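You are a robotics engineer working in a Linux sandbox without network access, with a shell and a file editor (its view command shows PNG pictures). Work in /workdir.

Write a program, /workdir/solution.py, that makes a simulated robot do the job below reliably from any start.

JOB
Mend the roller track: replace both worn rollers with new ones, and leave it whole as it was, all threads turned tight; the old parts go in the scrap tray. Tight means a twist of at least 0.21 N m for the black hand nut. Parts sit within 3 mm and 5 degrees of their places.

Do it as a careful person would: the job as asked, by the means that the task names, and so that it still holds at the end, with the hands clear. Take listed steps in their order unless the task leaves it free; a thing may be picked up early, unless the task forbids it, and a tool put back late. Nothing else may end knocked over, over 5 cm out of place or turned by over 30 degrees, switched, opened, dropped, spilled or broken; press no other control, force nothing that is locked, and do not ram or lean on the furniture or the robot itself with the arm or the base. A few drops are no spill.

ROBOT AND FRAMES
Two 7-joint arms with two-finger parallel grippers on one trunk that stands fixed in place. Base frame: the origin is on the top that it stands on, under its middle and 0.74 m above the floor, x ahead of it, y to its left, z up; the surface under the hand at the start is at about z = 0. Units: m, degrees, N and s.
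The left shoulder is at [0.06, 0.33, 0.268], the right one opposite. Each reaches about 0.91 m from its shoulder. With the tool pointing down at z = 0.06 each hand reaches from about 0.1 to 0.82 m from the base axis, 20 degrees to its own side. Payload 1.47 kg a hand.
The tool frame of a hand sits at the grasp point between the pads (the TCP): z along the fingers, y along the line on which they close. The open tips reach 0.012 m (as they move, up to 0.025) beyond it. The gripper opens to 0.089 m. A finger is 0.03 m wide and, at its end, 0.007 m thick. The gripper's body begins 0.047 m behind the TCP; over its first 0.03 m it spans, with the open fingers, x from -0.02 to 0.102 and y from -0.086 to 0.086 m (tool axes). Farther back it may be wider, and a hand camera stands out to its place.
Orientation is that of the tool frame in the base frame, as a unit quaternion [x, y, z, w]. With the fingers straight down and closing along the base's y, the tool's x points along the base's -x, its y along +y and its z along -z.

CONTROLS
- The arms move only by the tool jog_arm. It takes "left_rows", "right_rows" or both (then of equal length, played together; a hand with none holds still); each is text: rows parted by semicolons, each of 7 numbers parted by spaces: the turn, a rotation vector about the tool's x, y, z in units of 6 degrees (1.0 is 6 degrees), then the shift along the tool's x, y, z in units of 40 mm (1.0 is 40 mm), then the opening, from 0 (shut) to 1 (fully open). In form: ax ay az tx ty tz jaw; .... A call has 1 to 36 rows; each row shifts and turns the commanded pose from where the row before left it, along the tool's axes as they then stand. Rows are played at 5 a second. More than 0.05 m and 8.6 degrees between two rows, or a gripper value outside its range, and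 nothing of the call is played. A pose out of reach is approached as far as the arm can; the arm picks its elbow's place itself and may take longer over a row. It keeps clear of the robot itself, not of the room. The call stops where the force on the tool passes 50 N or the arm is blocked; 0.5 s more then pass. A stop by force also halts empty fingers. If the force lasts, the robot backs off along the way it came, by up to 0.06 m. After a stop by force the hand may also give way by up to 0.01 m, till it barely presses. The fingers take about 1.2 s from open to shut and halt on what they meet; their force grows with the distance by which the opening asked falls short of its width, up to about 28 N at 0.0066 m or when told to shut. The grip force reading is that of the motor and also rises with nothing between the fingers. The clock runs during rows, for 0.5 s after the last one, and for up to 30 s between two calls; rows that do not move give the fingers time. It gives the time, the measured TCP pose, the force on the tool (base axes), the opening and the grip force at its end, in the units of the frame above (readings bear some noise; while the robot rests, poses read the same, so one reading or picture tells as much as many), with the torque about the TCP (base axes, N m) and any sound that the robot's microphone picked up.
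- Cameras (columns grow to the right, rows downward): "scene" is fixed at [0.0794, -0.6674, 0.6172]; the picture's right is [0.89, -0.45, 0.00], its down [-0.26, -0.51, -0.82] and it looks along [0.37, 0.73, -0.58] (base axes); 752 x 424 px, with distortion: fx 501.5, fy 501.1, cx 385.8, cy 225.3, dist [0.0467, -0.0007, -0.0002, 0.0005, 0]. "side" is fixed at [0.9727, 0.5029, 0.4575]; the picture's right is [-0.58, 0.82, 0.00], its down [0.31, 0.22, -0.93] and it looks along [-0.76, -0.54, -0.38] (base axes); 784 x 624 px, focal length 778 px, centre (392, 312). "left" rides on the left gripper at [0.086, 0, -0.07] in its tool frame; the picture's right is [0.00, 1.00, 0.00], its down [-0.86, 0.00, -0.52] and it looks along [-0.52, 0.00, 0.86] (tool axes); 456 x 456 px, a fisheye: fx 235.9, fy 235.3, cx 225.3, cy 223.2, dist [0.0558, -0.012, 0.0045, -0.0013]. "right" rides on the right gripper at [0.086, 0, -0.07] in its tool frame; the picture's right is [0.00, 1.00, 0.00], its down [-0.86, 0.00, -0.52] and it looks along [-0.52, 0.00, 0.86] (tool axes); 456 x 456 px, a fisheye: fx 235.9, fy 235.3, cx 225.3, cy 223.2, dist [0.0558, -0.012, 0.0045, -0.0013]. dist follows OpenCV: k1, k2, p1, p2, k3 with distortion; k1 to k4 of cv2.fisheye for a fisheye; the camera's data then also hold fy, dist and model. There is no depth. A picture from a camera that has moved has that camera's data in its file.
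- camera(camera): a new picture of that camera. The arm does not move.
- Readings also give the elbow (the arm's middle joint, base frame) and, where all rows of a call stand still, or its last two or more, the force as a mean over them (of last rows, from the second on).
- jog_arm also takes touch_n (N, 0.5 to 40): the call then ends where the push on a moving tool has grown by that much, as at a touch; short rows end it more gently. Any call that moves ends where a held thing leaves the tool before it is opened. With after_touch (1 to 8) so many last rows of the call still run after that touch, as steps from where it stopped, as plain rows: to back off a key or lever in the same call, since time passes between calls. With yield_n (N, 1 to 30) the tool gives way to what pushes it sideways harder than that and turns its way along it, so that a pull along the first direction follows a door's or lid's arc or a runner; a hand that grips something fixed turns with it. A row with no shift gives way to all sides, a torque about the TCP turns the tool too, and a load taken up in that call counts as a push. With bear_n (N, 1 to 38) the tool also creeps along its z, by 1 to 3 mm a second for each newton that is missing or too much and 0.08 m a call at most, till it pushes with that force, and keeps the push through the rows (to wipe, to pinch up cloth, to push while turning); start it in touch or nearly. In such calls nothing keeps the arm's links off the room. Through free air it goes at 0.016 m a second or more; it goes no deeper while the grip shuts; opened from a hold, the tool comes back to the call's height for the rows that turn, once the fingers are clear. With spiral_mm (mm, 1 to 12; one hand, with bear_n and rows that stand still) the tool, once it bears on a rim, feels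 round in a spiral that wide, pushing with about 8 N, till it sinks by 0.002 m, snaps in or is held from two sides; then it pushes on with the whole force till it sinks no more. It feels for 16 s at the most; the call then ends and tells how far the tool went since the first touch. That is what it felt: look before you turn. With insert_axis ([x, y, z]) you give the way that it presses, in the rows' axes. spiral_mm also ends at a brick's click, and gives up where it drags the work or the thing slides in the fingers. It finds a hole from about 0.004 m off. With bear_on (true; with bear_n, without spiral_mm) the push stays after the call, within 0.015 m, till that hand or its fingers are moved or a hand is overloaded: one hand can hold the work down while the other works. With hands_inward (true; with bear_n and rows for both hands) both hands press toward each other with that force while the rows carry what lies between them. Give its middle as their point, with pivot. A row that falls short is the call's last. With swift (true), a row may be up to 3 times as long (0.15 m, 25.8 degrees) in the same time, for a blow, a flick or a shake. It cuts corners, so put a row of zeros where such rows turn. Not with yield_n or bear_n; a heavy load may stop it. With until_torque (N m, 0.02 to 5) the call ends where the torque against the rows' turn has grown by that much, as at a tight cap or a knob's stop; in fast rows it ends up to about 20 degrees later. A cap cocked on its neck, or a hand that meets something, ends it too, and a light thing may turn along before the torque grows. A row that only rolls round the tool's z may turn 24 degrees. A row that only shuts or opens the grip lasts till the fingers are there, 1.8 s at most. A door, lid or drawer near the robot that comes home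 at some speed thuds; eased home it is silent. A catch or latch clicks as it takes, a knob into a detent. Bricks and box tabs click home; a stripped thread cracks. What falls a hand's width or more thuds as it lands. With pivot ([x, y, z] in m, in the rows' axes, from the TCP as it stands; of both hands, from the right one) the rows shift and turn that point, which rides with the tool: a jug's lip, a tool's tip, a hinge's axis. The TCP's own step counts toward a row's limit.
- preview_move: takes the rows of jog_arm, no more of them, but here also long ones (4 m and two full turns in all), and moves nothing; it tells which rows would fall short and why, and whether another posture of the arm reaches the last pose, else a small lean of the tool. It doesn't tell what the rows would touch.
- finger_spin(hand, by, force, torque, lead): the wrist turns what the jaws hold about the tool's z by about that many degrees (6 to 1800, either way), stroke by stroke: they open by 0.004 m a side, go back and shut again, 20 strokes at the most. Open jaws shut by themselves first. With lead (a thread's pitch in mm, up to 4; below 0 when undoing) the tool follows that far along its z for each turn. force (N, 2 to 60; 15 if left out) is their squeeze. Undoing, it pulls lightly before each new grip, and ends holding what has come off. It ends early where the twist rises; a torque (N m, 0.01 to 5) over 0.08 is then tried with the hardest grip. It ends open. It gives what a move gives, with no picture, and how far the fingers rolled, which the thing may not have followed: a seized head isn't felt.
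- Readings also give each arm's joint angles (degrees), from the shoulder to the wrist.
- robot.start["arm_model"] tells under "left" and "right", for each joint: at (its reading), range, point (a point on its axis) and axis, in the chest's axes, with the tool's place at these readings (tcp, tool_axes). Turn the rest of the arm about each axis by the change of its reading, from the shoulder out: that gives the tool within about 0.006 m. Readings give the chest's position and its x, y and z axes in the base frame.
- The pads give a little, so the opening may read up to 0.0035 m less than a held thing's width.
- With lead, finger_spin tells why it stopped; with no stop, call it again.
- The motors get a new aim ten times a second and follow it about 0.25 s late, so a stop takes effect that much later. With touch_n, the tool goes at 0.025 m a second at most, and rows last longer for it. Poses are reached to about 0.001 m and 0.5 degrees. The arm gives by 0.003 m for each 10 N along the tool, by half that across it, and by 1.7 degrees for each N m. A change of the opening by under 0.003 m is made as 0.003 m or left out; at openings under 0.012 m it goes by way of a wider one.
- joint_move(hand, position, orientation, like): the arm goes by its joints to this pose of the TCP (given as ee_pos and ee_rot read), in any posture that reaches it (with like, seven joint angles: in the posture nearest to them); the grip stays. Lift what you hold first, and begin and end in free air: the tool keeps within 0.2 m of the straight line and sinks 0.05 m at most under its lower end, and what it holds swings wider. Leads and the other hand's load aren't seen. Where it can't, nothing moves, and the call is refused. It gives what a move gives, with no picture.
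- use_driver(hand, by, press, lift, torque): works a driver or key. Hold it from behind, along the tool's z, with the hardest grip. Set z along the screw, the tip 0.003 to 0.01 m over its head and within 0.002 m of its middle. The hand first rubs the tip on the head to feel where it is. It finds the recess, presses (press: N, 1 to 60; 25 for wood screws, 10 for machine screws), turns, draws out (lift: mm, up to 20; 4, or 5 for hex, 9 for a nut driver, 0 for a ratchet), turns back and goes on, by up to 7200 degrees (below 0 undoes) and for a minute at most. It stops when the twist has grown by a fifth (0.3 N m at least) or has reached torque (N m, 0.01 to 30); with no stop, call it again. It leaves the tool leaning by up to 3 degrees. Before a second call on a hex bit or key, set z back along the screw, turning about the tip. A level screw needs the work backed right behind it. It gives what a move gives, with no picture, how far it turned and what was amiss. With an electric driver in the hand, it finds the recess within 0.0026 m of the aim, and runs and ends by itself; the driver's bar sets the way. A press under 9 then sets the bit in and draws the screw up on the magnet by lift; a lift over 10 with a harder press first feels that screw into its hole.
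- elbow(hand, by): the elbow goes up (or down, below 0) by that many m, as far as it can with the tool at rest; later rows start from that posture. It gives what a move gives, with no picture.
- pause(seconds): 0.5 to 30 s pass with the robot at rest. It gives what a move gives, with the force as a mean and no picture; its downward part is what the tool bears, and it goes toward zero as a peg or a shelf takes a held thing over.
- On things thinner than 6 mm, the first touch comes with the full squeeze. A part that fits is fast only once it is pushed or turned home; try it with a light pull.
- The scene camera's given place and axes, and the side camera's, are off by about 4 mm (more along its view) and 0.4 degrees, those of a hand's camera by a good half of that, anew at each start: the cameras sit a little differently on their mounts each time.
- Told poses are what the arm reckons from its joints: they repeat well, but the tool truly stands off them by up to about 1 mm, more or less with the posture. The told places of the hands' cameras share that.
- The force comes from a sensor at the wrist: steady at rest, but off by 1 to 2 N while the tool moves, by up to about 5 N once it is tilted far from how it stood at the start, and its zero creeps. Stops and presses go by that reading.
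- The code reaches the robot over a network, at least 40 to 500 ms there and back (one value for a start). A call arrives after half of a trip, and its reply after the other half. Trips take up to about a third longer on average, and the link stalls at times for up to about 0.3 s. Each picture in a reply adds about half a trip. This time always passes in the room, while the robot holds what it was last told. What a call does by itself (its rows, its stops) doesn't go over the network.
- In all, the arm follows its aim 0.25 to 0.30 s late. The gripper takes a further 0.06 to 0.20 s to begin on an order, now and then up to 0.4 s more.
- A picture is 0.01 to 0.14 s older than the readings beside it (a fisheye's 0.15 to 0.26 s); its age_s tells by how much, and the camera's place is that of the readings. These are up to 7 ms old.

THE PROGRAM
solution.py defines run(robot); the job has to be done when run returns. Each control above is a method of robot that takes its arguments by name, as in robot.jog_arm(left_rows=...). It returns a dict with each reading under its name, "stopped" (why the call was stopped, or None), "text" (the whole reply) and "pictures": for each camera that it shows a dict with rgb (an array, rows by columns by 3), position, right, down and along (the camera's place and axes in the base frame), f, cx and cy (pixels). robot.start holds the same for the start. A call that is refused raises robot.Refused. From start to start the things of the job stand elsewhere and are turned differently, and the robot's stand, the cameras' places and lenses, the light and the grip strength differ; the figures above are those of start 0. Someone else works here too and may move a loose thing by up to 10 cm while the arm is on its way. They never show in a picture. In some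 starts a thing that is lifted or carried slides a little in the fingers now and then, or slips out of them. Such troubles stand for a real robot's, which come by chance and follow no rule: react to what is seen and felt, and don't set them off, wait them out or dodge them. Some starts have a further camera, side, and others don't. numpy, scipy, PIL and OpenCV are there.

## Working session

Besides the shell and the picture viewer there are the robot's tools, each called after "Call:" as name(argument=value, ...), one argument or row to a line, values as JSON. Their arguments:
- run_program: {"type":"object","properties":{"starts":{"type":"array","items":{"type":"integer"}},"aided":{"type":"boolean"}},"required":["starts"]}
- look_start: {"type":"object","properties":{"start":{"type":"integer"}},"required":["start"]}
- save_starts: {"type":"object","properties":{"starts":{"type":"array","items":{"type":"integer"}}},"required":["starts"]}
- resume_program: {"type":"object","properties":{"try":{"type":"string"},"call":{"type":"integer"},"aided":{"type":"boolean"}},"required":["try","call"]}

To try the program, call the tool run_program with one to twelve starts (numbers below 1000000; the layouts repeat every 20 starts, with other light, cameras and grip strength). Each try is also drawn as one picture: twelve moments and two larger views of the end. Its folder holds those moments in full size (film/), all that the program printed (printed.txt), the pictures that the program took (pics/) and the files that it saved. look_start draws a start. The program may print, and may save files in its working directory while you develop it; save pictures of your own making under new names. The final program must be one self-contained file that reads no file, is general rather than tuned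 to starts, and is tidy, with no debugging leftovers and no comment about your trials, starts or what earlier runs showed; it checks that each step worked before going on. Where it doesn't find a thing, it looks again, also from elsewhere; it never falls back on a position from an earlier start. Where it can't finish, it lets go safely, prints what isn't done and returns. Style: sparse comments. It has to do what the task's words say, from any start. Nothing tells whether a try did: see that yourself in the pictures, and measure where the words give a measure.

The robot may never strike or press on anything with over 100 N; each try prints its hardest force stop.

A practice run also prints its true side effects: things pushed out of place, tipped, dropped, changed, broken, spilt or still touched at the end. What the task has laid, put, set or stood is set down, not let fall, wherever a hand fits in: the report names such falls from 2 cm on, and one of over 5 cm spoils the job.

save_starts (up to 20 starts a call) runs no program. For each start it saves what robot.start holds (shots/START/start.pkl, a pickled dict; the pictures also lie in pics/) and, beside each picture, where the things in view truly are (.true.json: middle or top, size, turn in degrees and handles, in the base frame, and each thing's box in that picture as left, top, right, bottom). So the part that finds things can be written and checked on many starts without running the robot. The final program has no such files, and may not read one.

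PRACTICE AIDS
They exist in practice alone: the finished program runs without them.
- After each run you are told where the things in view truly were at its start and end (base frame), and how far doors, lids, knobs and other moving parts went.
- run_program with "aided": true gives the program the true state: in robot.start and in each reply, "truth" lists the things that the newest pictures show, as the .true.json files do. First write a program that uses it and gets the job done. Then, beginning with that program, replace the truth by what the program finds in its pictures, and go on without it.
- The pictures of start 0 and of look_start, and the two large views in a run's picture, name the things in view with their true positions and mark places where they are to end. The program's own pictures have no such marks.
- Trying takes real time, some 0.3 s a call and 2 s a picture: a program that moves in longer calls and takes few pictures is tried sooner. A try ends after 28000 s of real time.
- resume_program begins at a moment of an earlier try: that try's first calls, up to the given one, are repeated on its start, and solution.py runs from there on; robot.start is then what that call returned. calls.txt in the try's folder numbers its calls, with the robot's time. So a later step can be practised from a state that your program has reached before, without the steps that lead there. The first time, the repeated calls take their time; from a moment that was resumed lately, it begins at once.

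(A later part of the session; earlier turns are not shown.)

View /workdir/my/a.png

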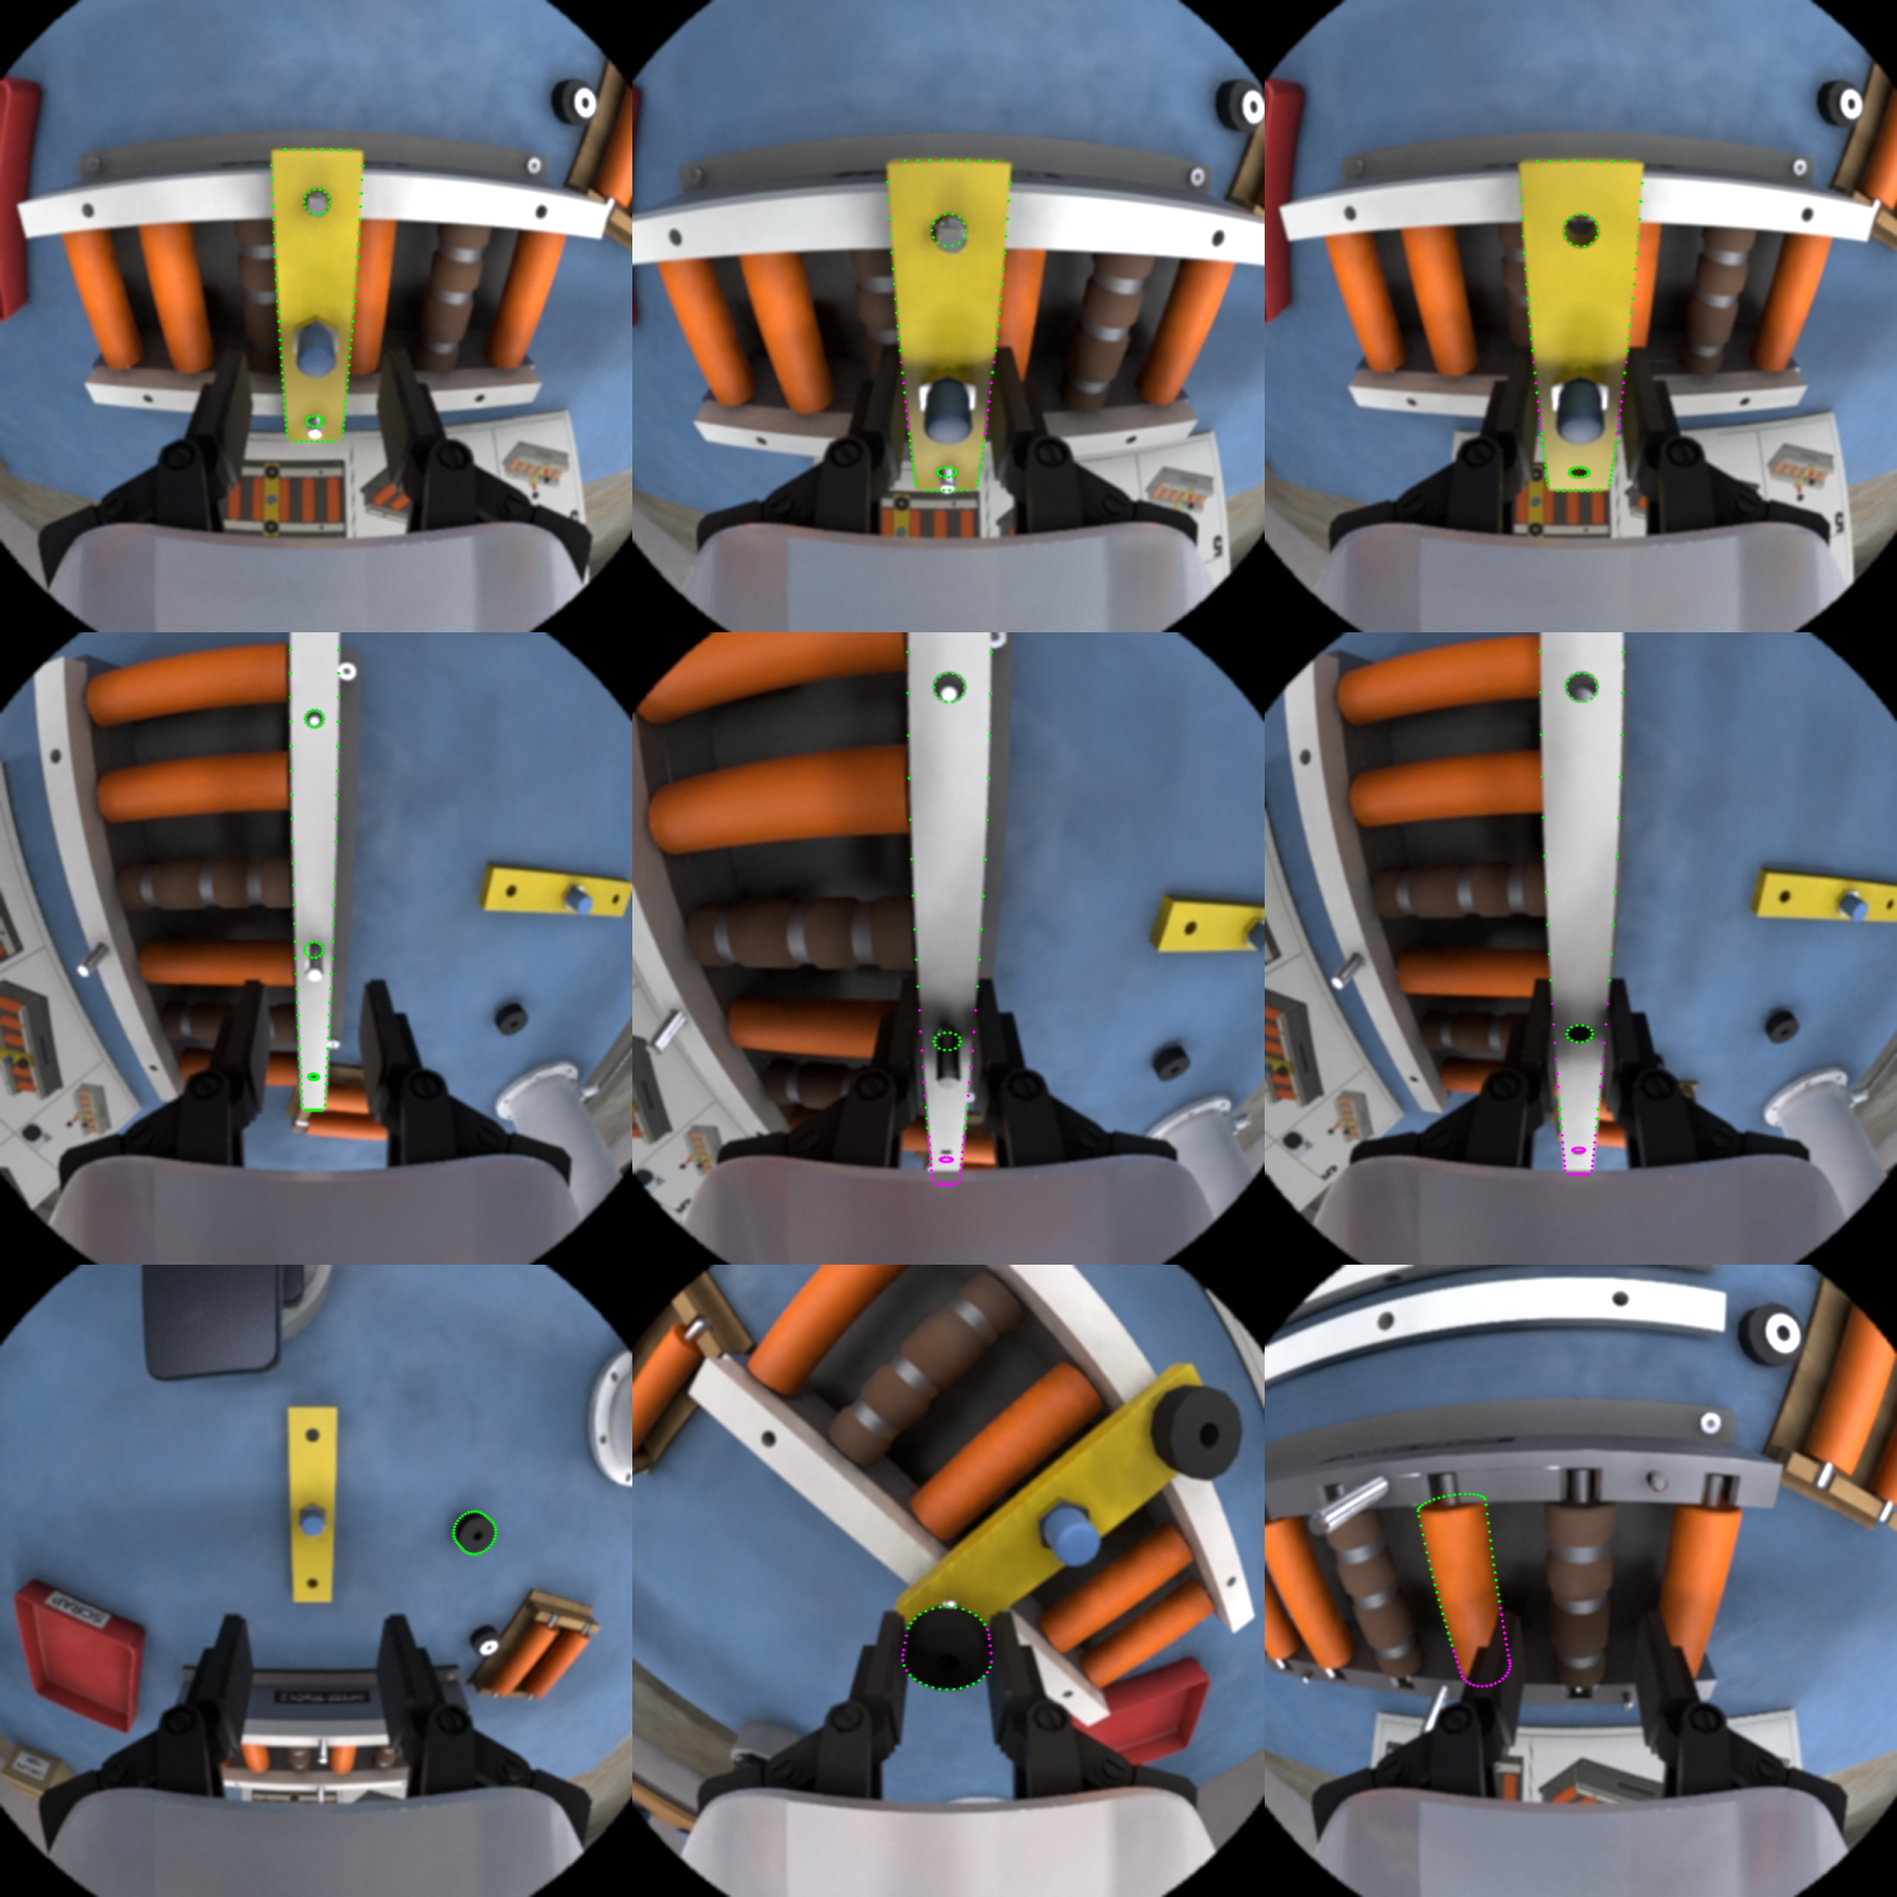

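```bash
cd /workdir && ls -la . src runs && cat src/a_geom.py
```

```text
.:
total 72
drwxr-xr-x  8 agent agent 4096 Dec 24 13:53 .
drwxr-xr-x 22 root  root  4096 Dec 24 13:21 ..
-rw-r--r--  1 agent agent 1677 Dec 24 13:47 cal0.py
-rw-r--r--  1 agent agent 1912 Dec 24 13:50 col0.py
-rw-r--r--  1 agent agent 3427 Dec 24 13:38 lib0.py
-rw-r--r--  1 agent agent  866 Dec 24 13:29 mont.py
drwxr-xr-x  2 agent agent 4096 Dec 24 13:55 my
drwxr-xr-x  2 agent agent 4096 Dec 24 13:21 pics
drwxr-xr-x  8 agent agent 4096 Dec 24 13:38 runs
drwxr-xr-x 22 agent agent 4096 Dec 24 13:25 shots
-rw-r--r--  1 agent agent 5155 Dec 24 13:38 solution.py
drwxr-xr-x  2 agent agent 4096 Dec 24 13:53 src
drwxr-xr-x  3 agent agent 4096 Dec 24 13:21 start0
-rw-r--r--  1 agent agent 1784 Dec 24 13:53 t1.py
-rw-r--r--  1 agent agent 1084 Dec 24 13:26 truth.py
-rw-r--r--  1 agent agent 1261 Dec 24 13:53 tv.py
-rw-r--r--  1 agent agent 1406 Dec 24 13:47 vis0.py

runs:
total 32
drwxr-xr-x 8 agent agent 4096 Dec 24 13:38 .
drwxr-xr-x 8 agent agent 4096 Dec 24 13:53 ..
drwxr-xr-x 4 agent agent 4096 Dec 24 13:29 002_start4
drwxr-xr-x 4 agent agent 4096 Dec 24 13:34 003_start4
drwxr-xr-x 4 agent agent 4096 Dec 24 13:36 004_start12
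drwxr-xr-x 4 agent agent 4096 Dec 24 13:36 004_start2
drwxr-xr-x 4 agent agent 4096 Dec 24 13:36 004_start4
drwxr-xr-x 4 agent agent 4096 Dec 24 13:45 005_start4

src:
total 28
drwxr-xr-x 2 agent agent  4096 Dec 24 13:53 .
drwxr-xr-x 8 agent agent  4096 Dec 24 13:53 ..
-rw-r--r-- 1 agent agent  2010 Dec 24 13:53 a_geom.py
-rw-r--r-- 1 agent agent 12601 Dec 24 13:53 b_vision.py
"""Mend the roller track.

The nuts, the bridge and the rails are taken off and laid on free spots of the table, the worn
rollers go to the scrap tray, the new ones into their slots, and the track is built up again.
Poses are 4 x 4 matrices in the base frame; lengths are in m and angles in degrees.
"""
import math

import cv2
import numpy as np
from numpy.linalg import inv, norm
from scipy import ndimage
from scipy.optimize import least_squares
from scipy.spatial.transform import Rotation

# The track's frame: x along the rollers, y along the rails, origin on the table under its middle.
STUD_X = 0.059
PIN_Y = 0.104
SLOTS_Y = (np.arange(6) - 2.5) * 0.052
STUD_TOP = 0.099
TRACK_SIZE = (0.18, 0.32)
CRADLE_SIZE = (0.14, 0.11)
CRADLE_Z = 0.025
TRAY_SIZE = (0.19, 0.15)
TRAY_FLOOR = 0.004
TRAY_RIM = 0.035
THREAD_PITCH_MM = 1.25
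TIGHT_NM = 0.3

FULL_OPENING = 0.089
CARRY_Z = 0.155
HIGH_Z = 0.34
TABLE_RGB = np.array([90.0, 115.0, 148.0])
FINGERS_DOWN = np.diag([1.0, -1.0, -1.0, 1.0])


class Trouble(Exception):
    """A step cannot be finished."""


class Slipped(Trouble):
    """The part has left the fingers, or hangs askew in them."""


def shift(x=0.0, y=0.0, z=0.0):
    pose = np.eye(4)
    pose[:3, 3] = x, y, z
    return pose


def turn(x=0.0, y=0.0, z=0.0):
    pose = np.eye(4)
    pose[:3, :3] = Rotation.from_rotvec([x, y, z], degrees=True).as_matrix()
    return pose


def flat(x, y, z, yaw):
    return shift(x, y, z) @ turn(z=yaw)


def nudge(six):
    return shift(*six[:3]) @ turn(*six[3:6])


def as_six(pose):
    return np.r_[pose[:3, 3], Rotation.from_matrix(pose[:3, :3]).as_rotvec(degrees=True)]


def apply(pose, points):
    return np.asarray(points) @ pose[:3, :3].T + pose[:3, 3]


def wrap(angle, period=360.0):
    return (angle + period / 2) % period - period / 2


def yaw_of(pose):
    return math.degrees(math.atan2(pose[1, 0], pose[0, 0]))


def at_height(pose, z):
    return shift(z=z - pose[2, 3]) @ pose


def apart(a, b):
    return norm(a[:2, 3] - b[:2, 3])
```

```bash
cd /workdir && cat src/b_vision.py
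```

```text
# ---------------------------------------------------------------- pictures

def tip_reach(opening):
    return np.interp(opening, [0.0, 0.02, 0.032, 0.045, 0.06, 0.089], [0.0244, 0.0254, 0.025, 0.0235, 0.0212, 0.0127])


def colour_masks(rgb):
    hue, sat, val = cv2.split(cv2.cvtColor(np.ascontiguousarray(rgb, np.float32), cv2.COLOR_RGB2HSV))
    hue = wrap(hue)
    return {
        "table": (hue > -165) & (hue < -128) & (sat > 0.22) & (val > 45),
        "white": (sat < 0.2) & (val > 140),
        "yellow": (hue > 41) & (hue < 66) & (sat > 0.42) & (val > 70),
        "orange": (hue > 10) & (hue < 29) & (sat > 0.58) & (val > 85),
        "brown": (hue > -5) & (hue < 27) & (sat > 0.14) & (sat < 0.52) & (val > 30) & (val < 170),
        "red": (hue > -20) & (hue < 9) & (sat > 0.45) & (val > 45),
        "black": (sat < 0.24) & (val < 95),
    }


class View:
    """A white-balanced picture of a hand camera, with the pose and opening of that hand."""

    def __init__(self, picture, tool, opening, mount, gains):
        self.lens = picture["f"], picture["fy"], picture["cx"], picture["cy"], np.array(picture["dist"])
        self.told = shift(*picture["position"])
        axes = np.array([picture["right"], picture["down"], picture["along"]]).T
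        self.told[:3, :3] = Rotation.from_matrix(axes).as_matrix()
        self.camera = self.told @ mount
        self.tool, self.opening = tool, opening
        rgb = cv2.GaussianBlur(np.asarray(picture["rgb"], np.float32), (0, 0), 0.7)
        table = colour_masks(rgb * gains)["table"]
        self.gains = TABLE_RGB / np.median(rgb[table], axis=0) if table.mean() > 0.04 else gains
        self.rgb = (rgb * self.gains).astype(np.float32)

    def pixels(self, local):
        fx, fy, cx, cy, k = self.lens
        radius = np.hypot(local[..., 0], local[..., 1]) + 1e-12
        t = np.arctan2(radius, local[..., 2])
        scale = t * (1 + k[0] * t**2 + k[1] * t**4 + k[2] * t**6 + k[3] * t**8) / radius
        return np.stack([cx + fx * scale * local[..., 0], cy + fy * scale * local[..., 1]], -1)

    def project(self, points):
        return self.pixels(apply(inv(self.camera), points))

    def sees(self, points):
        """Which points lie in the picture and are not hidden by the gripper."""
        local = apply(inv(self.camera), points)
        uv = self.pixels(local)
        size = np.array(self.rgb.shape[1::-1])
        seen = (local[..., 2] > 0) & (uv > 3).all(-1) & (uv < size - 4).all(-1)
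        seen &= norm(uv - size / 2, axis=-1) < 0.57 * size[0]
        to_tool = inv(self.tool)
        eye = apply(to_tool, self.camera[:3, 3])
        ray = apply(to_tool, points) - eye
        run = np.minimum(ray[..., 0], -1e-9)
        seen &= eye[2] + ray[..., 2] * (0.037 - eye[0]) / run > -0.0435
        tip = tip_reach(self.opening)
        for x in (0.017, 0.006, -0.006, -0.017):
            t = (x - eye[0]) / run
            out = np.abs(eye[1] + t * ray[..., 1]) - self.opening / 2
            back = tip - (eye[2] + t * ray[..., 2])
            thick = np.interp(back, [0.0, 0.015, 0.035, 0.06], [0.009, 0.014, 0.024, 0.07])
            seen &= ~((t < 1) & (back > -0.002) & (out > -0.0015) & (out < thick))
        return seen

    def sample(self, uv, image=None):
        uv = uv.astype(np.float32)
        return cv2.remap(self.rgb if image is None else image, uv[..., 0], uv[..., 1], cv2.INTER_LINEAR)

    def colours_at(self, points):
        """Colour masks at a grid of points, and where they are valid."""
        seen = self.sees(points)
        masks = colour_masks(self.sample(self.project(points)))
        return {name: mask & seen for name, mask in masks.items()}, seen


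def grid(centre, half, cell, z):
    steps = np.arange(-round(half / cell), round(half / cell) + 1) * cell
    x, y = np.meshgrid(centre[0] + steps, centre[1] + steps, indexing="ij")
    return np.stack([x, y, np.full_like(x, z)], -1)


def find_bars(view, colour, size, z, centre, half, offsets=(0.0,), least=0.55):
    """Coloured bars of that size at height z, best first, as (score, x, y, yaw)."""
    cell = 0.002 if half < 0.32 else 0.003
    points = grid(centre, half, cell, z)
    masks, seen = view.colours_at(points)
    mask, seen = masks[colour].astype(np.float32), seen.astype(np.float32)
    rim = 0.012
    local = grid((0, 0), math.hypot(size[0] / 2, size[1] / 2 + max(offsets)) + rim, cell, 0.0)
    best, best_yaw = np.zeros_like(mask), np.zeros_like(mask)
    step = 180 if size[0] == size[1] else min(6.0, 0.6 / size[0])
    for yaw in np.arange(0, 180, step):
        along, across, _ = np.moveaxis(apply(turn(z=-yaw), local), -1, 0)
        if size[0] == size[1]:
            outside = np.hypot(along, across) - size[0] / 2
        else:
            across = np.min([np.abs(across - offset) for offset in offsets], axis=0)
            outside = np.maximum(np.abs(along) - size[0] / 2, across - size[1] / 2)
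        shares = []
        for zone in (outside <= 0, (outside > 0.002) & (outside < rim)):
            kernel = (zone / zone.sum()).astype(np.float32)
            hit, valid = (cv2.filter2D(a, -1, kernel, borderType=cv2.BORDER_CONSTANT) for a in (mask, seen))
            shares.append(hit / np.maximum(valid, 0.75))
        score = shares[0] - shares[1]
        best_yaw[score > best] = yaw
        best = np.maximum(best, score)
    found = []
    while best.max() > least:
        i = np.unravel_index(best.argmax(), best.shape)
        found.append((best[i], *points[i][:2], best_yaw[i]))
        local = np.abs(apply(inv(flat(*points[i], best_yaw[i])), points))
        best[(local[..., 0] < size[0] * 0.7) & (local[..., 1] < size[1] * 0.9)] = 0
    return found


# An outline is a set of points on a part's edges, each with the direction that leads off the part.

def segment(a, b, count, outward):
    t = (np.arange(count)[:, None] + 0.5) / count
    return np.hstack([np.array(a) * (1 - t) + np.array(b) * t, np.tile(outward, (count, 1))])


def ring(centre, radius, count, sign=1.0, axes=(0, 1)):
    angle = (np.arange(count) + 0.5) * 2 * np.pi / count
    radial = np.zeros((count, 3))
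    radial[:, axes[0]], radial[:, axes[1]] = np.cos(angle), np.sin(angle)
    return np.hstack([centre + radial * radius, radial * sign])


def plate(length, width, z, holes=()):
    x, y = length / 2, width / 2
    pieces = [segment((-x + 0.003, s * y, z), (x - 0.003, s * y, z), 30, (0, s, 0)) for s in (-1, 1)]
    pieces += [segment((s * x, -y * 0.8, z), (s * x, y * 0.8, z), 8, (s, 0, 0)) for s in (-1, 1)]
    pieces += [ring((place, 0, z), bore / 2, 14, -1.0) for place, bore in holes]
    return np.vstack(pieces)


def drum(eye, axis, ends, radius):
    """The silhouette of a cylinder about one of the frame's axes."""
    across = [i for i in range(3) if i != axis]
    unit = np.eye(3)[axis]
    pieces = []
    for end, sign in zip(ends, (-1, 1)):
        circle = ring(unit * end, radius, 36, axes=across)
        to_eye = eye - circle[:, :3]
        side, face = (to_eye * circle[:, 3:]).sum(1) > 0, sign * to_eye[:, axis] > 0
        circle[:, 3:] += sign * unit * np.where(side, 1.0, 0.0)[:, None]
        pieces.append(circle[side != face])
    distance = norm(eye[across])
    if distance > radius * 1.2:
        for sign in (-1, 1):
            angle = math.atan2(eye[across[1]], eye[across[0]]) + sign * math.acos(radius / distance)
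            radial = np.zeros(3)
            radial[across] = math.cos(angle), math.sin(angle)
            count = int((ends[1] - ends[0]) / 0.004)
            pieces.append(segment(unit * ends[0] + radial * radius, unit * ends[1] + radial * radius, count, radial))
    return np.vstack(pieces)


class Kind:
    """What a sort of part looks like and how it is held. Its frame has x along it and z up."""

    def __init__(self, name, colour, tint, size, top, bottom, seat_z, grip_z, outline):
        self.name, self.colour, self.tint = name, colour, np.array(tint, np.float32)
        self.size, self.top, self.bottom = size, top, bottom
        self.seat_z, self.grip_z, self.outline = seat_z, grip_z, outline


RAIL = Kind("rail", "white", (0.1, 0.3, 0.6), (0.3, 0.018), 0.009, 0.009, 0.064, 0.0195,
            lambda eye: plate(0.3, 0.018, 0.009, [(-PIN_Y, 0.0068), (0.0, 0.0092), (PIN_Y, 0.0068)]))
BRIDGE = Kind("bridge", "yellow", (-0.5, 1.5, -1.0), (0.156, 0.032), 0.006, 0.006, 0.079, 0.0215,
              lambda eye: plate(0.156, 0.032, 0.006, [(-STUD_X, 0.0094), (STUD_X, 0.0094)]))
NUT = Kind("nut", "black", (-0.3, -0.4, -0.3), (0.032, 0.032), 0.009, 0.009, 0.094, 0.0195,
           lambda eye: drum(eye, 2, (-0.003, 0.009), 0.0163))
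ROLLER = Kind("new roller", "orange", (1.0, -1.0, 0.0), (0.094, 0.028), 0.0, 0.014, 0.046, 0.011,
              lambda eye: drum(eye, 0, (-0.047, 0.047), 0.014))
WORN = Kind("worn roller", "brown", (1.0, 0.0, -1.0), (0.094, 0.028), 0.0, 0.014, 0.046, 0.011, ROLLER.outline)
TRAY = Kind("tray", "red", (1.0, -1.0, 0.0), TRAY_SIZE, 0.0, TRAY_RIM, TRAY_RIM, 0.0,
            lambda eye: plate(*TRAY_SIZE, 0.0))


def match_edges(view, kind, to_camera, reach):
    """For each visible outline point, the nearby pixel where the part's tint falls off most."""
    outline = kind.outline(inv(to_camera)[:3, 3])
    outline = outline[view.sees(apply(view.camera @ to_camera, outline[:, :3]))]
    if not len(outline):
        return np.zeros((0, 3)), np.zeros((0, 2)), np.zeros((0, 2)), 0
    points = outline[:, :3]
    uv = view.pixels(apply(to_camera, points))
    normal = view.pixels(apply(to_camera, points + 2e-4 * outline[:, 3:])) - uv
    normal /= norm(normal, axis=1, keepdims=True) + 1e-12
    steps = np.arange(-reach - 1, reach + 1.01, 0.5)
    profile = view.sample(uv[:, None] + steps[None, :, None] * normal[:, None], view.rgb @ kind.tint)
    fall, steps = profile[:, :-4] - profile[:, 4:], steps[2:-2]
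    top = (fall * np.exp(-0.5 * (steps / reach) ** 2)).argmax(1)
    rows = np.arange(len(points))
    for _ in range(2):
        top = np.clip(top, 1, len(steps) - 2)
        top += np.stack([fall[rows, top + d] for d in (-1, 0, 1)]).argmax(0) - 1
    inner = np.clip(top, 1, len(steps) - 2)
    before, peak, after = (fall[rows, inner + d] for d in (-1, 0, 1))
    offset = steps[inner] + 0.25 * (after - before) / np.maximum(2 * peak - before - after, 1e-3)
    good = (top == inner) & (peak > 7)
    return points[good], (uv + offset[:, None] * normal)[good], normal[good], len(points)


def fit_edges(sights, spread, reaches):
    """Fit parameters, about 0 with that spread, to (view, kind, parameters -> pose in camera) sights.

    Returns them with the share of the visible outline that found an edge.
    """
    spread = np.r_[spread, 0.3]
    free = spread > 0
    values = np.zeros(len(spread))

    def misses(scaled):
        values[free] = scaled * spread[free]
        return np.concatenate([((view.pixels(apply(pose(values), points)) - uv) * normal).sum(1) + values[-1]
                               for (view, _, pose), (points, uv, normal, _) in zip(sights, matches)])

    def residuals(scaled):
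        miss = misses(scaled)
        return np.r_[np.sign(miss) * soft * np.sqrt(np.log1p((miss / soft) ** 2)), scaled * 0.7]

    scaled = np.zeros(free.sum())
    for reach in reaches:
        matches = [match_edges(view, kind, pose(values), reach) for view, kind, pose in sights]
        soft = max(0.5, reach / 3)
        scaled = least_squares(residuals, scaled, method="lm", max_nfev=12 * (len(scaled) + 1)).x
        miss = misses(scaled)
    return values[:-1], (np.abs(miss) < 1.0).sum() / max(30, sum(match[3] for match in matches))


def refine(views, kind, guess, spread, reaches=(8, 5, 3, 2)):
    """The part's pose, and how well its outline fits there."""
    sights = [(view, kind, lambda v, start=inv(view.camera) @ guess: start @ nudge(v)) for view in views]
    values, support = fit_edges(sights, spread, reaches)
    return guess @ nudge(values), support


def rail_seat(track, side):
    return track @ flat(side * STUD_X, 0, RAIL.seat_z, -90)


def bridge_seat(track):
    return track @ shift(z=BRIDGE.seat_z)


def calibrate(views, track):
    """The camera's true mounting and the track's pose, from several views of the rails."""
    def sight(view, side):
        return view, RAIL, lambda v: inv(view.told @ nudge(v)) @ rail_seat(track @ flat(*v[6:10]), side)

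    sights = [sight(view, side) for view in views for side in (-1, 1)]
    spread = [0.003] * 3 + [0.4] * 3 + [0.01, 0.01, 0.0002, 2.0]
    values, support = fit_edges(sights, spread, (8, 4, 2, 2))
    return nudge(values), track @ flat(*values[6:10]), support
```

```bash
cd /workdir && cat lib0.py tv.py t1.py truth.py; cat solution.py | tail -80; nproc; free -g
```

```text
import numpy as np, cv2, math, pickle, time
from scipy.spatial.transform import Rotation as Rot
np.set_printoptions(suppress=True,linewidth=200)
LOG=open('log.txt','w',buffering=1)
def log(*a): print(*a,file=LOG)
def down(yaw):
    return Rot.from_euler('z',yaw,degrees=True).as_matrix()@np.diag([-1.,1,-1])
def txt(o): log('   TEXT:',[l for l in o['text'].split('\n') if not l.startswith(('left_','right_','chest','time_s'))])
class H:
    def __init__(s,robot):
        s.r=robot; s.last=dict(robot.start); s.n=0
        s.jaw={h:(0.0 if s.last[h+'_gripper_force']>5 else min(1,s.last[h+'_gripper_width']/0.089)) for h in('left','right')}
        s.cmd={h:s.pose(h) for h in('left','right')}; s.cnt={'left':1,'right':1}
    def upd(s,o):
        s.last.update(o); return o
    def pose(s,h):
        return np.array(s.last[h+'_ee_pos']),Rot.from_quat(s.last[h+'_ee_rot']).as_matrix()
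    def reset(s,h): s.cmd[h]=s.pose(h); s.cnt[h]=1
    def rows(s,h,p,R=None,jaw=None,step=0.04,astep=7):
        p0,R0=s.cmd[h]
        if R is None: R=R0
        if jaw is None: jaw=s.jaw[h]
        p=np.array(p,float)
        rv=Rot.from_matrix(R0.T@R).as_rotvec()
        n=max(1,math.ceil(np.linalg.norm(p-p0)/step),math.ceil(np.degrees(np.linalg.norm(rv))/astep))
        out=[]
        for i in range(n):
            Ri=R0@Rot.from_rotvec(rv*i/n).as_matrix()
            out.append([*np.degrees(rv/n)/6,*(Ri.T@(p-p0)/n/0.04),jaw])
        return out
    def jog(s,h,rows,**k):
        s.jaw[h]=rows[-1][6]
        t=';'.join(' '.join(f'{v:.5f}' for v in r) for r in rows)
        o=s.upd(s.r.jog_arm(**{h+'_rows':t},**k))
        p,R=s.cmd[h]
        for r in rows:
            p=p+R@np.array(r[3:6])*0.04; R=R@Rot.from_rotvec(np.radians(np.array(r[:3])*6)).as_matrix()
        s.cmd[h]=(p,R)
        if o['stopped'] or 'bear_n' in k or 'yield_n' in k: s.reset(h)
        elif np.linalg.norm(o[h+'_force'])<3 and np.abs(np.array(rows)[:,:6]).sum()>0.1:
            s.cnt[h]+=1; g=1/min(s.cnt[h],5); q,Q=s.pose(h)
            s.cmd[h]=(p+g*(q-p),R@Rot.from_rotvec(g*Rot.from_matrix(R.T@Q).as_rotvec()).as_matrix())
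        return o
    def go(s,h,p,R=None,jaw=None,step=0.04,**k):
        rows=s.rows(h,p,R,jaw,step)
        while rows:
            o=s.jog(h,rows[:36],**k); rows=rows[36:]
            if o['stopped']: break
        s.rep(h,o,f'go {np.round(np.array(p)*1000,1)}')
        return o
    def rep(s,h,o,m=''):
        p,R=s.pose(h)
        e=Rot.from_matrix(R@down(0).T).as_euler('xyz',degrees=True)
        log(f"[{o['time_s']:.1f}] {h[0]} {m} -> {p*1000} {e.round(1)} F{o[h+'_force']} M{o[h+'_moment']} w{o[h+'_gripper_width']} g{o[h+'_gripper_force']} q{np.round(o[h+'_joint angles']).astype(int)} {str(o['stopped'] or '')[:70]}")
        x=[l for l in o['text'].split('\n') if not l.startswith(('left','right','chest','time_s','stopped'))]
        if x: log('     ',x)
    def grip(s,h,w):
        o=s.jog(h,[[0,0,0,0,0,0,w/0.089]]); s.rep(h,o,f'grip {w}'); return o
    def pic(s,c):
        o=s.upd(s.r.camera(camera=c)); return o['pictures'][c]
    def spin(s,h,**k):
        o=s.upd(s.r.finger_spin(hand=h,**k)); s.reset(h); s.rep(h,o,f'spin {k}')
        if o[h+'_gripper_force']<5: s.jaw[h]=o[h+'_gripper_width']/0.089
        else: s.jaw[h]=0
        return o
    def tr(s,n):
        s.pic('left'); log('   TRUE',[(t['centre'],t['yaw'],t['tilt']) for t in s.last['truth'] if n in t['name'] and 'centre' in t])
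import sys,json,time,pickle
exec(open('src/a_geom.py').read()+open('src/b_vision.py').read())
np.set_printoptions(suppress=True,linewidth=200,precision=2)
def load(f,opening=0.089,mount=np.eye(4)):
    d=json.load(open(f.replace('.png','.json'))); d['rgb']=cv2.imread(f)[:,:,::-1].copy()
    told=shift(*d['position']); told[:3,:3]=Rotation.from_matrix(np.array([d['right'],d['down'],d['along']]).T).as_matrix()
    m=shift(0.086,0,-0.07); m[:3,:3]=Rotation.from_matrix(np.array([[0,1,0],[-0.856,0,-0.517],[-0.517,0,0.856]]).T).as_matrix()
    return View(d,told@inv(m),opening,mount,np.ones(3))
def mm(T): s=as_six(T); return np.r_[s[:3]*1000,s[3:]]
def draw(v,items,scale=2,hide=True):
    im=cv2.resize(np.clip(v.rgb,0,255).astype(np.uint8),None,fx=scale,fy=scale,interpolation=cv2.INTER_CUBIC)
    for kind,T in items:
        o=apply(T,kind.outline(apply(inv(T),v.camera[:3,3]))[:,:3])
        for p,s in zip(v.project(o),v.sees(o)):
            cv2.circle(im,tuple(int(round(((a+0.5)*scale-0.5)*16)) for a in p),16,(0,255,0) if s else (255,0,255),-1,cv2.LINE_AA,4)
    return im
def save(ims,cols,f='my/a.png'):
    while len(ims)%cols: ims=ims+[ims[0]*0]
    cv2.imwrite(f,np.vstack([np.hstack(ims[i:i+cols]) for i in range(0,len(ims),cols)])[:,:,::-1])
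from tv import *
from truth import truth
for i in range(20):
    T=truth(i); g=lambda n:[t for t in T if t['name']==n]
    c=np.array(g('yellow sensor bridge')[0]['centre'])
    v=load(f'shots/{i}/pics/000_left.png'); t0=time.time()
    f=find_bars(v,'white',RAIL.size,0.073,(0.38,0.1),0.45,(-STUD_X,STUD_X),0.4)
    r=find_bars(v,'orange',ROLLER.size,0.025,(0.38,0.4),0.3)
    t=find_bars(load(f'shots/{i}/pics/000_right.png'),'red',TRAY_SIZE,0.02,(0.35,-0.2),0.33)
    print(i,np.round(np.array(f)-[0,c[0],c[1],90],3).tolist(),[np.round(a,2).tolist() for a in r if a[2]>c[1]+0.17],[np.round(a,2).tolist() for a in t],g('scrap')[0]['top'],round(time.time()-t0,1))
V=[load(f'runs/002_start4/pics/{n}_left.png') for n in('005','007','009','014','018')]
t0=time.time(); mount,track,s=calibrate(V,flat(0.432,0.047,0,0.7)); print(mm(mount),mm(track),s,time.time()-t0)
np.save('my/m4.npy',mount)
R='runs/005_start4/pics/'; ims=[]
HAND=[0.01,0.0007,0.01,0.3,8,0.7]; FLAT=[0.01,0.01,0,0,0,5]
for f,w,k,G,sp in [(R+'076_left.png',.05,BRIDGE,bridge_seat(track),FLAT),(R+'079_left.png',.032,BRIDGE,bridge_seat(track),HAND),(R+'081_left.png',.032,BRIDGE,shift(z=0.03)@bridge_seat(track),HAND),
   (R+'089_left.png',.036,RAIL,rail_seat(track,-1),FLAT),(R+'094_left.png',.018,RAIL,rail_seat(track,-1),HAND),(R+'096_left.png',.018,RAIL,shift(z=0.045)@rail_seat(track,-1),HAND),
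   (R+'087_left.png',.05,NUT,shift(.181,.17,.009),FLAT),('runs/003_start4/pics/041_left.png',.032,NUT,shift(.371,.05,.106),[.01,.01,.003,0,0,0]),(R+'121_left.png',.044,ROLLER,track@shift(0,.026,.046),FLAT)]:
    v=load(f,w,mount); t0=time.time(); P,s=refine([v],k,G,sp); print(f[-12:],k.name,mm(P),'in tool',mm(inv(v.tool@FINGERS_DOWN)@P),round(s,2),round(time.time()-t0,2)); ims.append(draw(v,[(k,P)],1.4))
save(ims,3)
import json,glob,pickle
def truth(i):
    T={}
    for f in glob.glob(f'shots/{i}/pics/*.true.json'):
        for t in json.load(open(f))['things']:
            T[(t['name'],tuple(t.get('centre',t.get('top'))))]=t
    return list(T.values())
if __name__=='__main__':
  for i in range(20):
    T=truth(i)
    d=pickle.load(open(f'shots/{i}/start.pkl','rb'))
    print('==',i,d['left_ee_pos'],d['right_ee_pos'],d['chest position'],list(d['pictures']))
    s=''
    for n in ['yellow sensor bridge','scrap tray','leaflet','worn roller']:
        for t in T:
            if t['name']==n: s+=f" {n.split()[-1] if n!='worn roller' else 'worn'}{t['centre']}@{t['yaw']}"
    for t in T:
        if t['name']=='orange roller' and t['centre'][2]<0.04: s+=f" new{t['centre']}@{t['yaw']}"
    print(s, set(t['name'] for t in T)-{'yellow sensor bridge','scrap tray','leaflet','worn roller','orange roller','scrap','black hand nut','white guide rail'}, len(T), set(tuple(t['size']) for t in T if t['name'] in('white guide rail','yellow sensor bridge','worn roller','black hand nut','scrap tray')))
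        if jaw is None: jaw=s.jaw[h]
        p=np.array(p,float)
        rv=Rot.from_matrix(R0.T@R).as_rotvec()
        n=max(1,math.ceil(np.linalg.norm(p-p0)/step),math.ceil(np.degrees(np.linalg.norm(rv))/astep))
        out=[]
        for i in range(n):
            Ri=R0@Rot.from_rotvec(rv*i/n).as_matrix()
            out.append([*np.degrees(rv/n)/6,*(Ri.T@(p-p0)/n/0.04),jaw])
        return out
    def jog(s,h,rows,**k):
        s.jaw[h]=rows[-1][6]
        t=';'.join(' '.join(f'{v:.5f}' for v in r) for r in rows)
        o=s.upd(s.r.jog_arm(**{h+'_rows':t},**k))
        p,R=s.cmd[h]
        for r in rows:
            p=p+R@np.array(r[3:6])*0.04; R=R@Rot.from_rotvec(np.radians(np.array(r[:3])*6)).as_matrix()
        s.cmd[h]=(p,R)
        if o['stopped'] or 'bear_n' in k or 'yield_n' in k: s.reset(h)
        elif np.linalg.norm(o[h+'_force'])<3 and np.abs(np.array(rows)[:,:6]).sum()>0.1:
            s.cnt[h]+=1; g=1/min(s.cnt[h],5); q,Q=s.pose(h)
            s.cmd[h]=(p+g*(q-p),R@Rot.from_rotvec(g*Rot.from_matrix(R.T@Q).as_rotvec()).as_matrix())
        return o
    def go(s,h,p,R=None,jaw=None,step=0.04,**k):
        rows=s.rows(h,p,R,jaw,step)
        while rows:
            o=s.jog(h,rows[:36],**k); rows=rows[36:]
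            if o['stopped']: break
        s.rep(h,o,f'go {np.round(np.array(p)*1000,1)}')
        return o
    def rep(s,h,o,m=''):
        p,R=s.pose(h)
        e=Rot.from_matrix(R@down(0).T).as_euler('xyz',degrees=True)
        log(f"[{o['time_s']:.1f}] {h[0]} {m} -> {p*1000} {e.round(1)} F{o[h+'_force']} M{o[h+'_moment']} w{o[h+'_gripper_width']} g{o[h+'_gripper_force']} q{np.round(o[h+'_joint angles']).astype(int)} {str(o['stopped'] or '')[:70]}")
        x=[l for l in o['text'].split('\n') if not l.startswith(('left','right','chest','time_s','stopped'))]
        if x: log('     ',x)
    def grip(s,h,w):
        o=s.jog(h,[[0,0,0,0,0,0,w/0.089]]); s.rep(h,o,f'grip {w}'); return o
    def pic(s,c):
        o=s.upd(s.r.camera(camera=c)); return o['pictures'][c]
    def spin(s,h,**k):
        o=s.upd(s.r.finger_spin(hand=h,**k)); s.reset(h); s.rep(h,o,f'spin {k}')
        if o[h+'_gripper_force']<5: s.jaw[h]=o[h+'_gripper_width']/0.089
        else: s.jaw[h]=0
        return o
    def tr(s,n):
        s.pic('left'); log('   TRUE',[(t['centre'],t['yaw'],t['tilt']) for t in s.last['truth'] if n in t['name'] and 'centre' in t])
def run(robot):
    h=H(robot); L='left'
    c=np.array([0.43,0.05,0]); Z=np.array([0,0,1.])
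    def put(p,yaw,zc,w,zup=0.17):
        h.go(L,[p[0],p[1],zup],down(yaw)); h.go(L,[p[0],p[1],zc+0.012],down(yaw))
        h.go(L,[p[0],p[1],zc-0.01],down(yaw),step=0.002,touch_n=3); h.grip(L,w); h.go(L,[p[0],p[1],zup],down(yaw))
    p,R=h.pose(L)
    h.go(L,[p[0],p[1],0.17],R); h.go(L,[p[0],p[1],0.17],down(135));h.go(L,[p[0],p[1],0.17],down(45))
    put([0.18,0.17],45,0.028,0.05); h.tr('nut')
    n=c+[0.059,0,0]
    h.go(L,n+0.16*Z,down(45)); h.go(L,n+0.1135*Z,down(45)); h.grip(L,0)
    for k in range(3):
        o=h.spin(L,by=-1800,lead=-1.25,force=15,torque=0.6)
        if o['stopped']: break
    h.tr('nut')
    p,R=h.pose(L); h.go(L,[p[0],p[1],0.17],R); 
    if h.last['left_joint angles'][6]>20: h.go(L,[p[0],p[1],0.17],down(135))
    h.go(L,[p[0],p[1],0.17],down(45))
    put([0.17,0.25],45,0.028,0.05); h.tr('nut')
    h.go(L,c+[0.03,0,0.13],down(0)); h.pic(L)
    h.go(L,c+[0.0,0,0.13],down(0)); h.pic(L)
    h.go(L,c+[0.0,0,0.0985],down(0)); h.grip(L,0); h.pic(L)
    h.go(L,c+[0,0,0.13],step=0.004);h.pic(L)
    put([0.17,0.04],0,0.0255,0.05); h.tr('bridge')
    for dx,x in((-0.059,0.30),(0.059,0.25)):
        h.go(L,c+[dx,0,0.14],down(90),jaw=0.036/0.089); h.pic(L)
        h.go(L,c+[dx,0,0.084],down(90)); h.pic(L); h.grip(L,0); h.pic(L)
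        h.go(L,c+[dx,0,0.13],step=0.004);h.pic(L)
        put([x,0.04],90,0.029,0.036); h.tr('rail')
    h.go(L,c+[0.06,0,0.15],down(0),jaw=1); h.pic(L)
    h.go(L,c+[0.0,0.078,0.10],down(0),jaw=0.044/0.089); h.pic(L)
    h.go(L,c+[0.0,0.078,0.06],down(0)); h.grip(L,0); h.pic(L)
    h.go(L,c+[0.0,0.078,0.13],down(0),step=0.004); h.pic(L)
    h.pic('side'); h.pic('scene')
2
               total        used        free      shared  buff/cache   available
Mem:               3           0           3           0           0           3
Swap:              0           0           0
```

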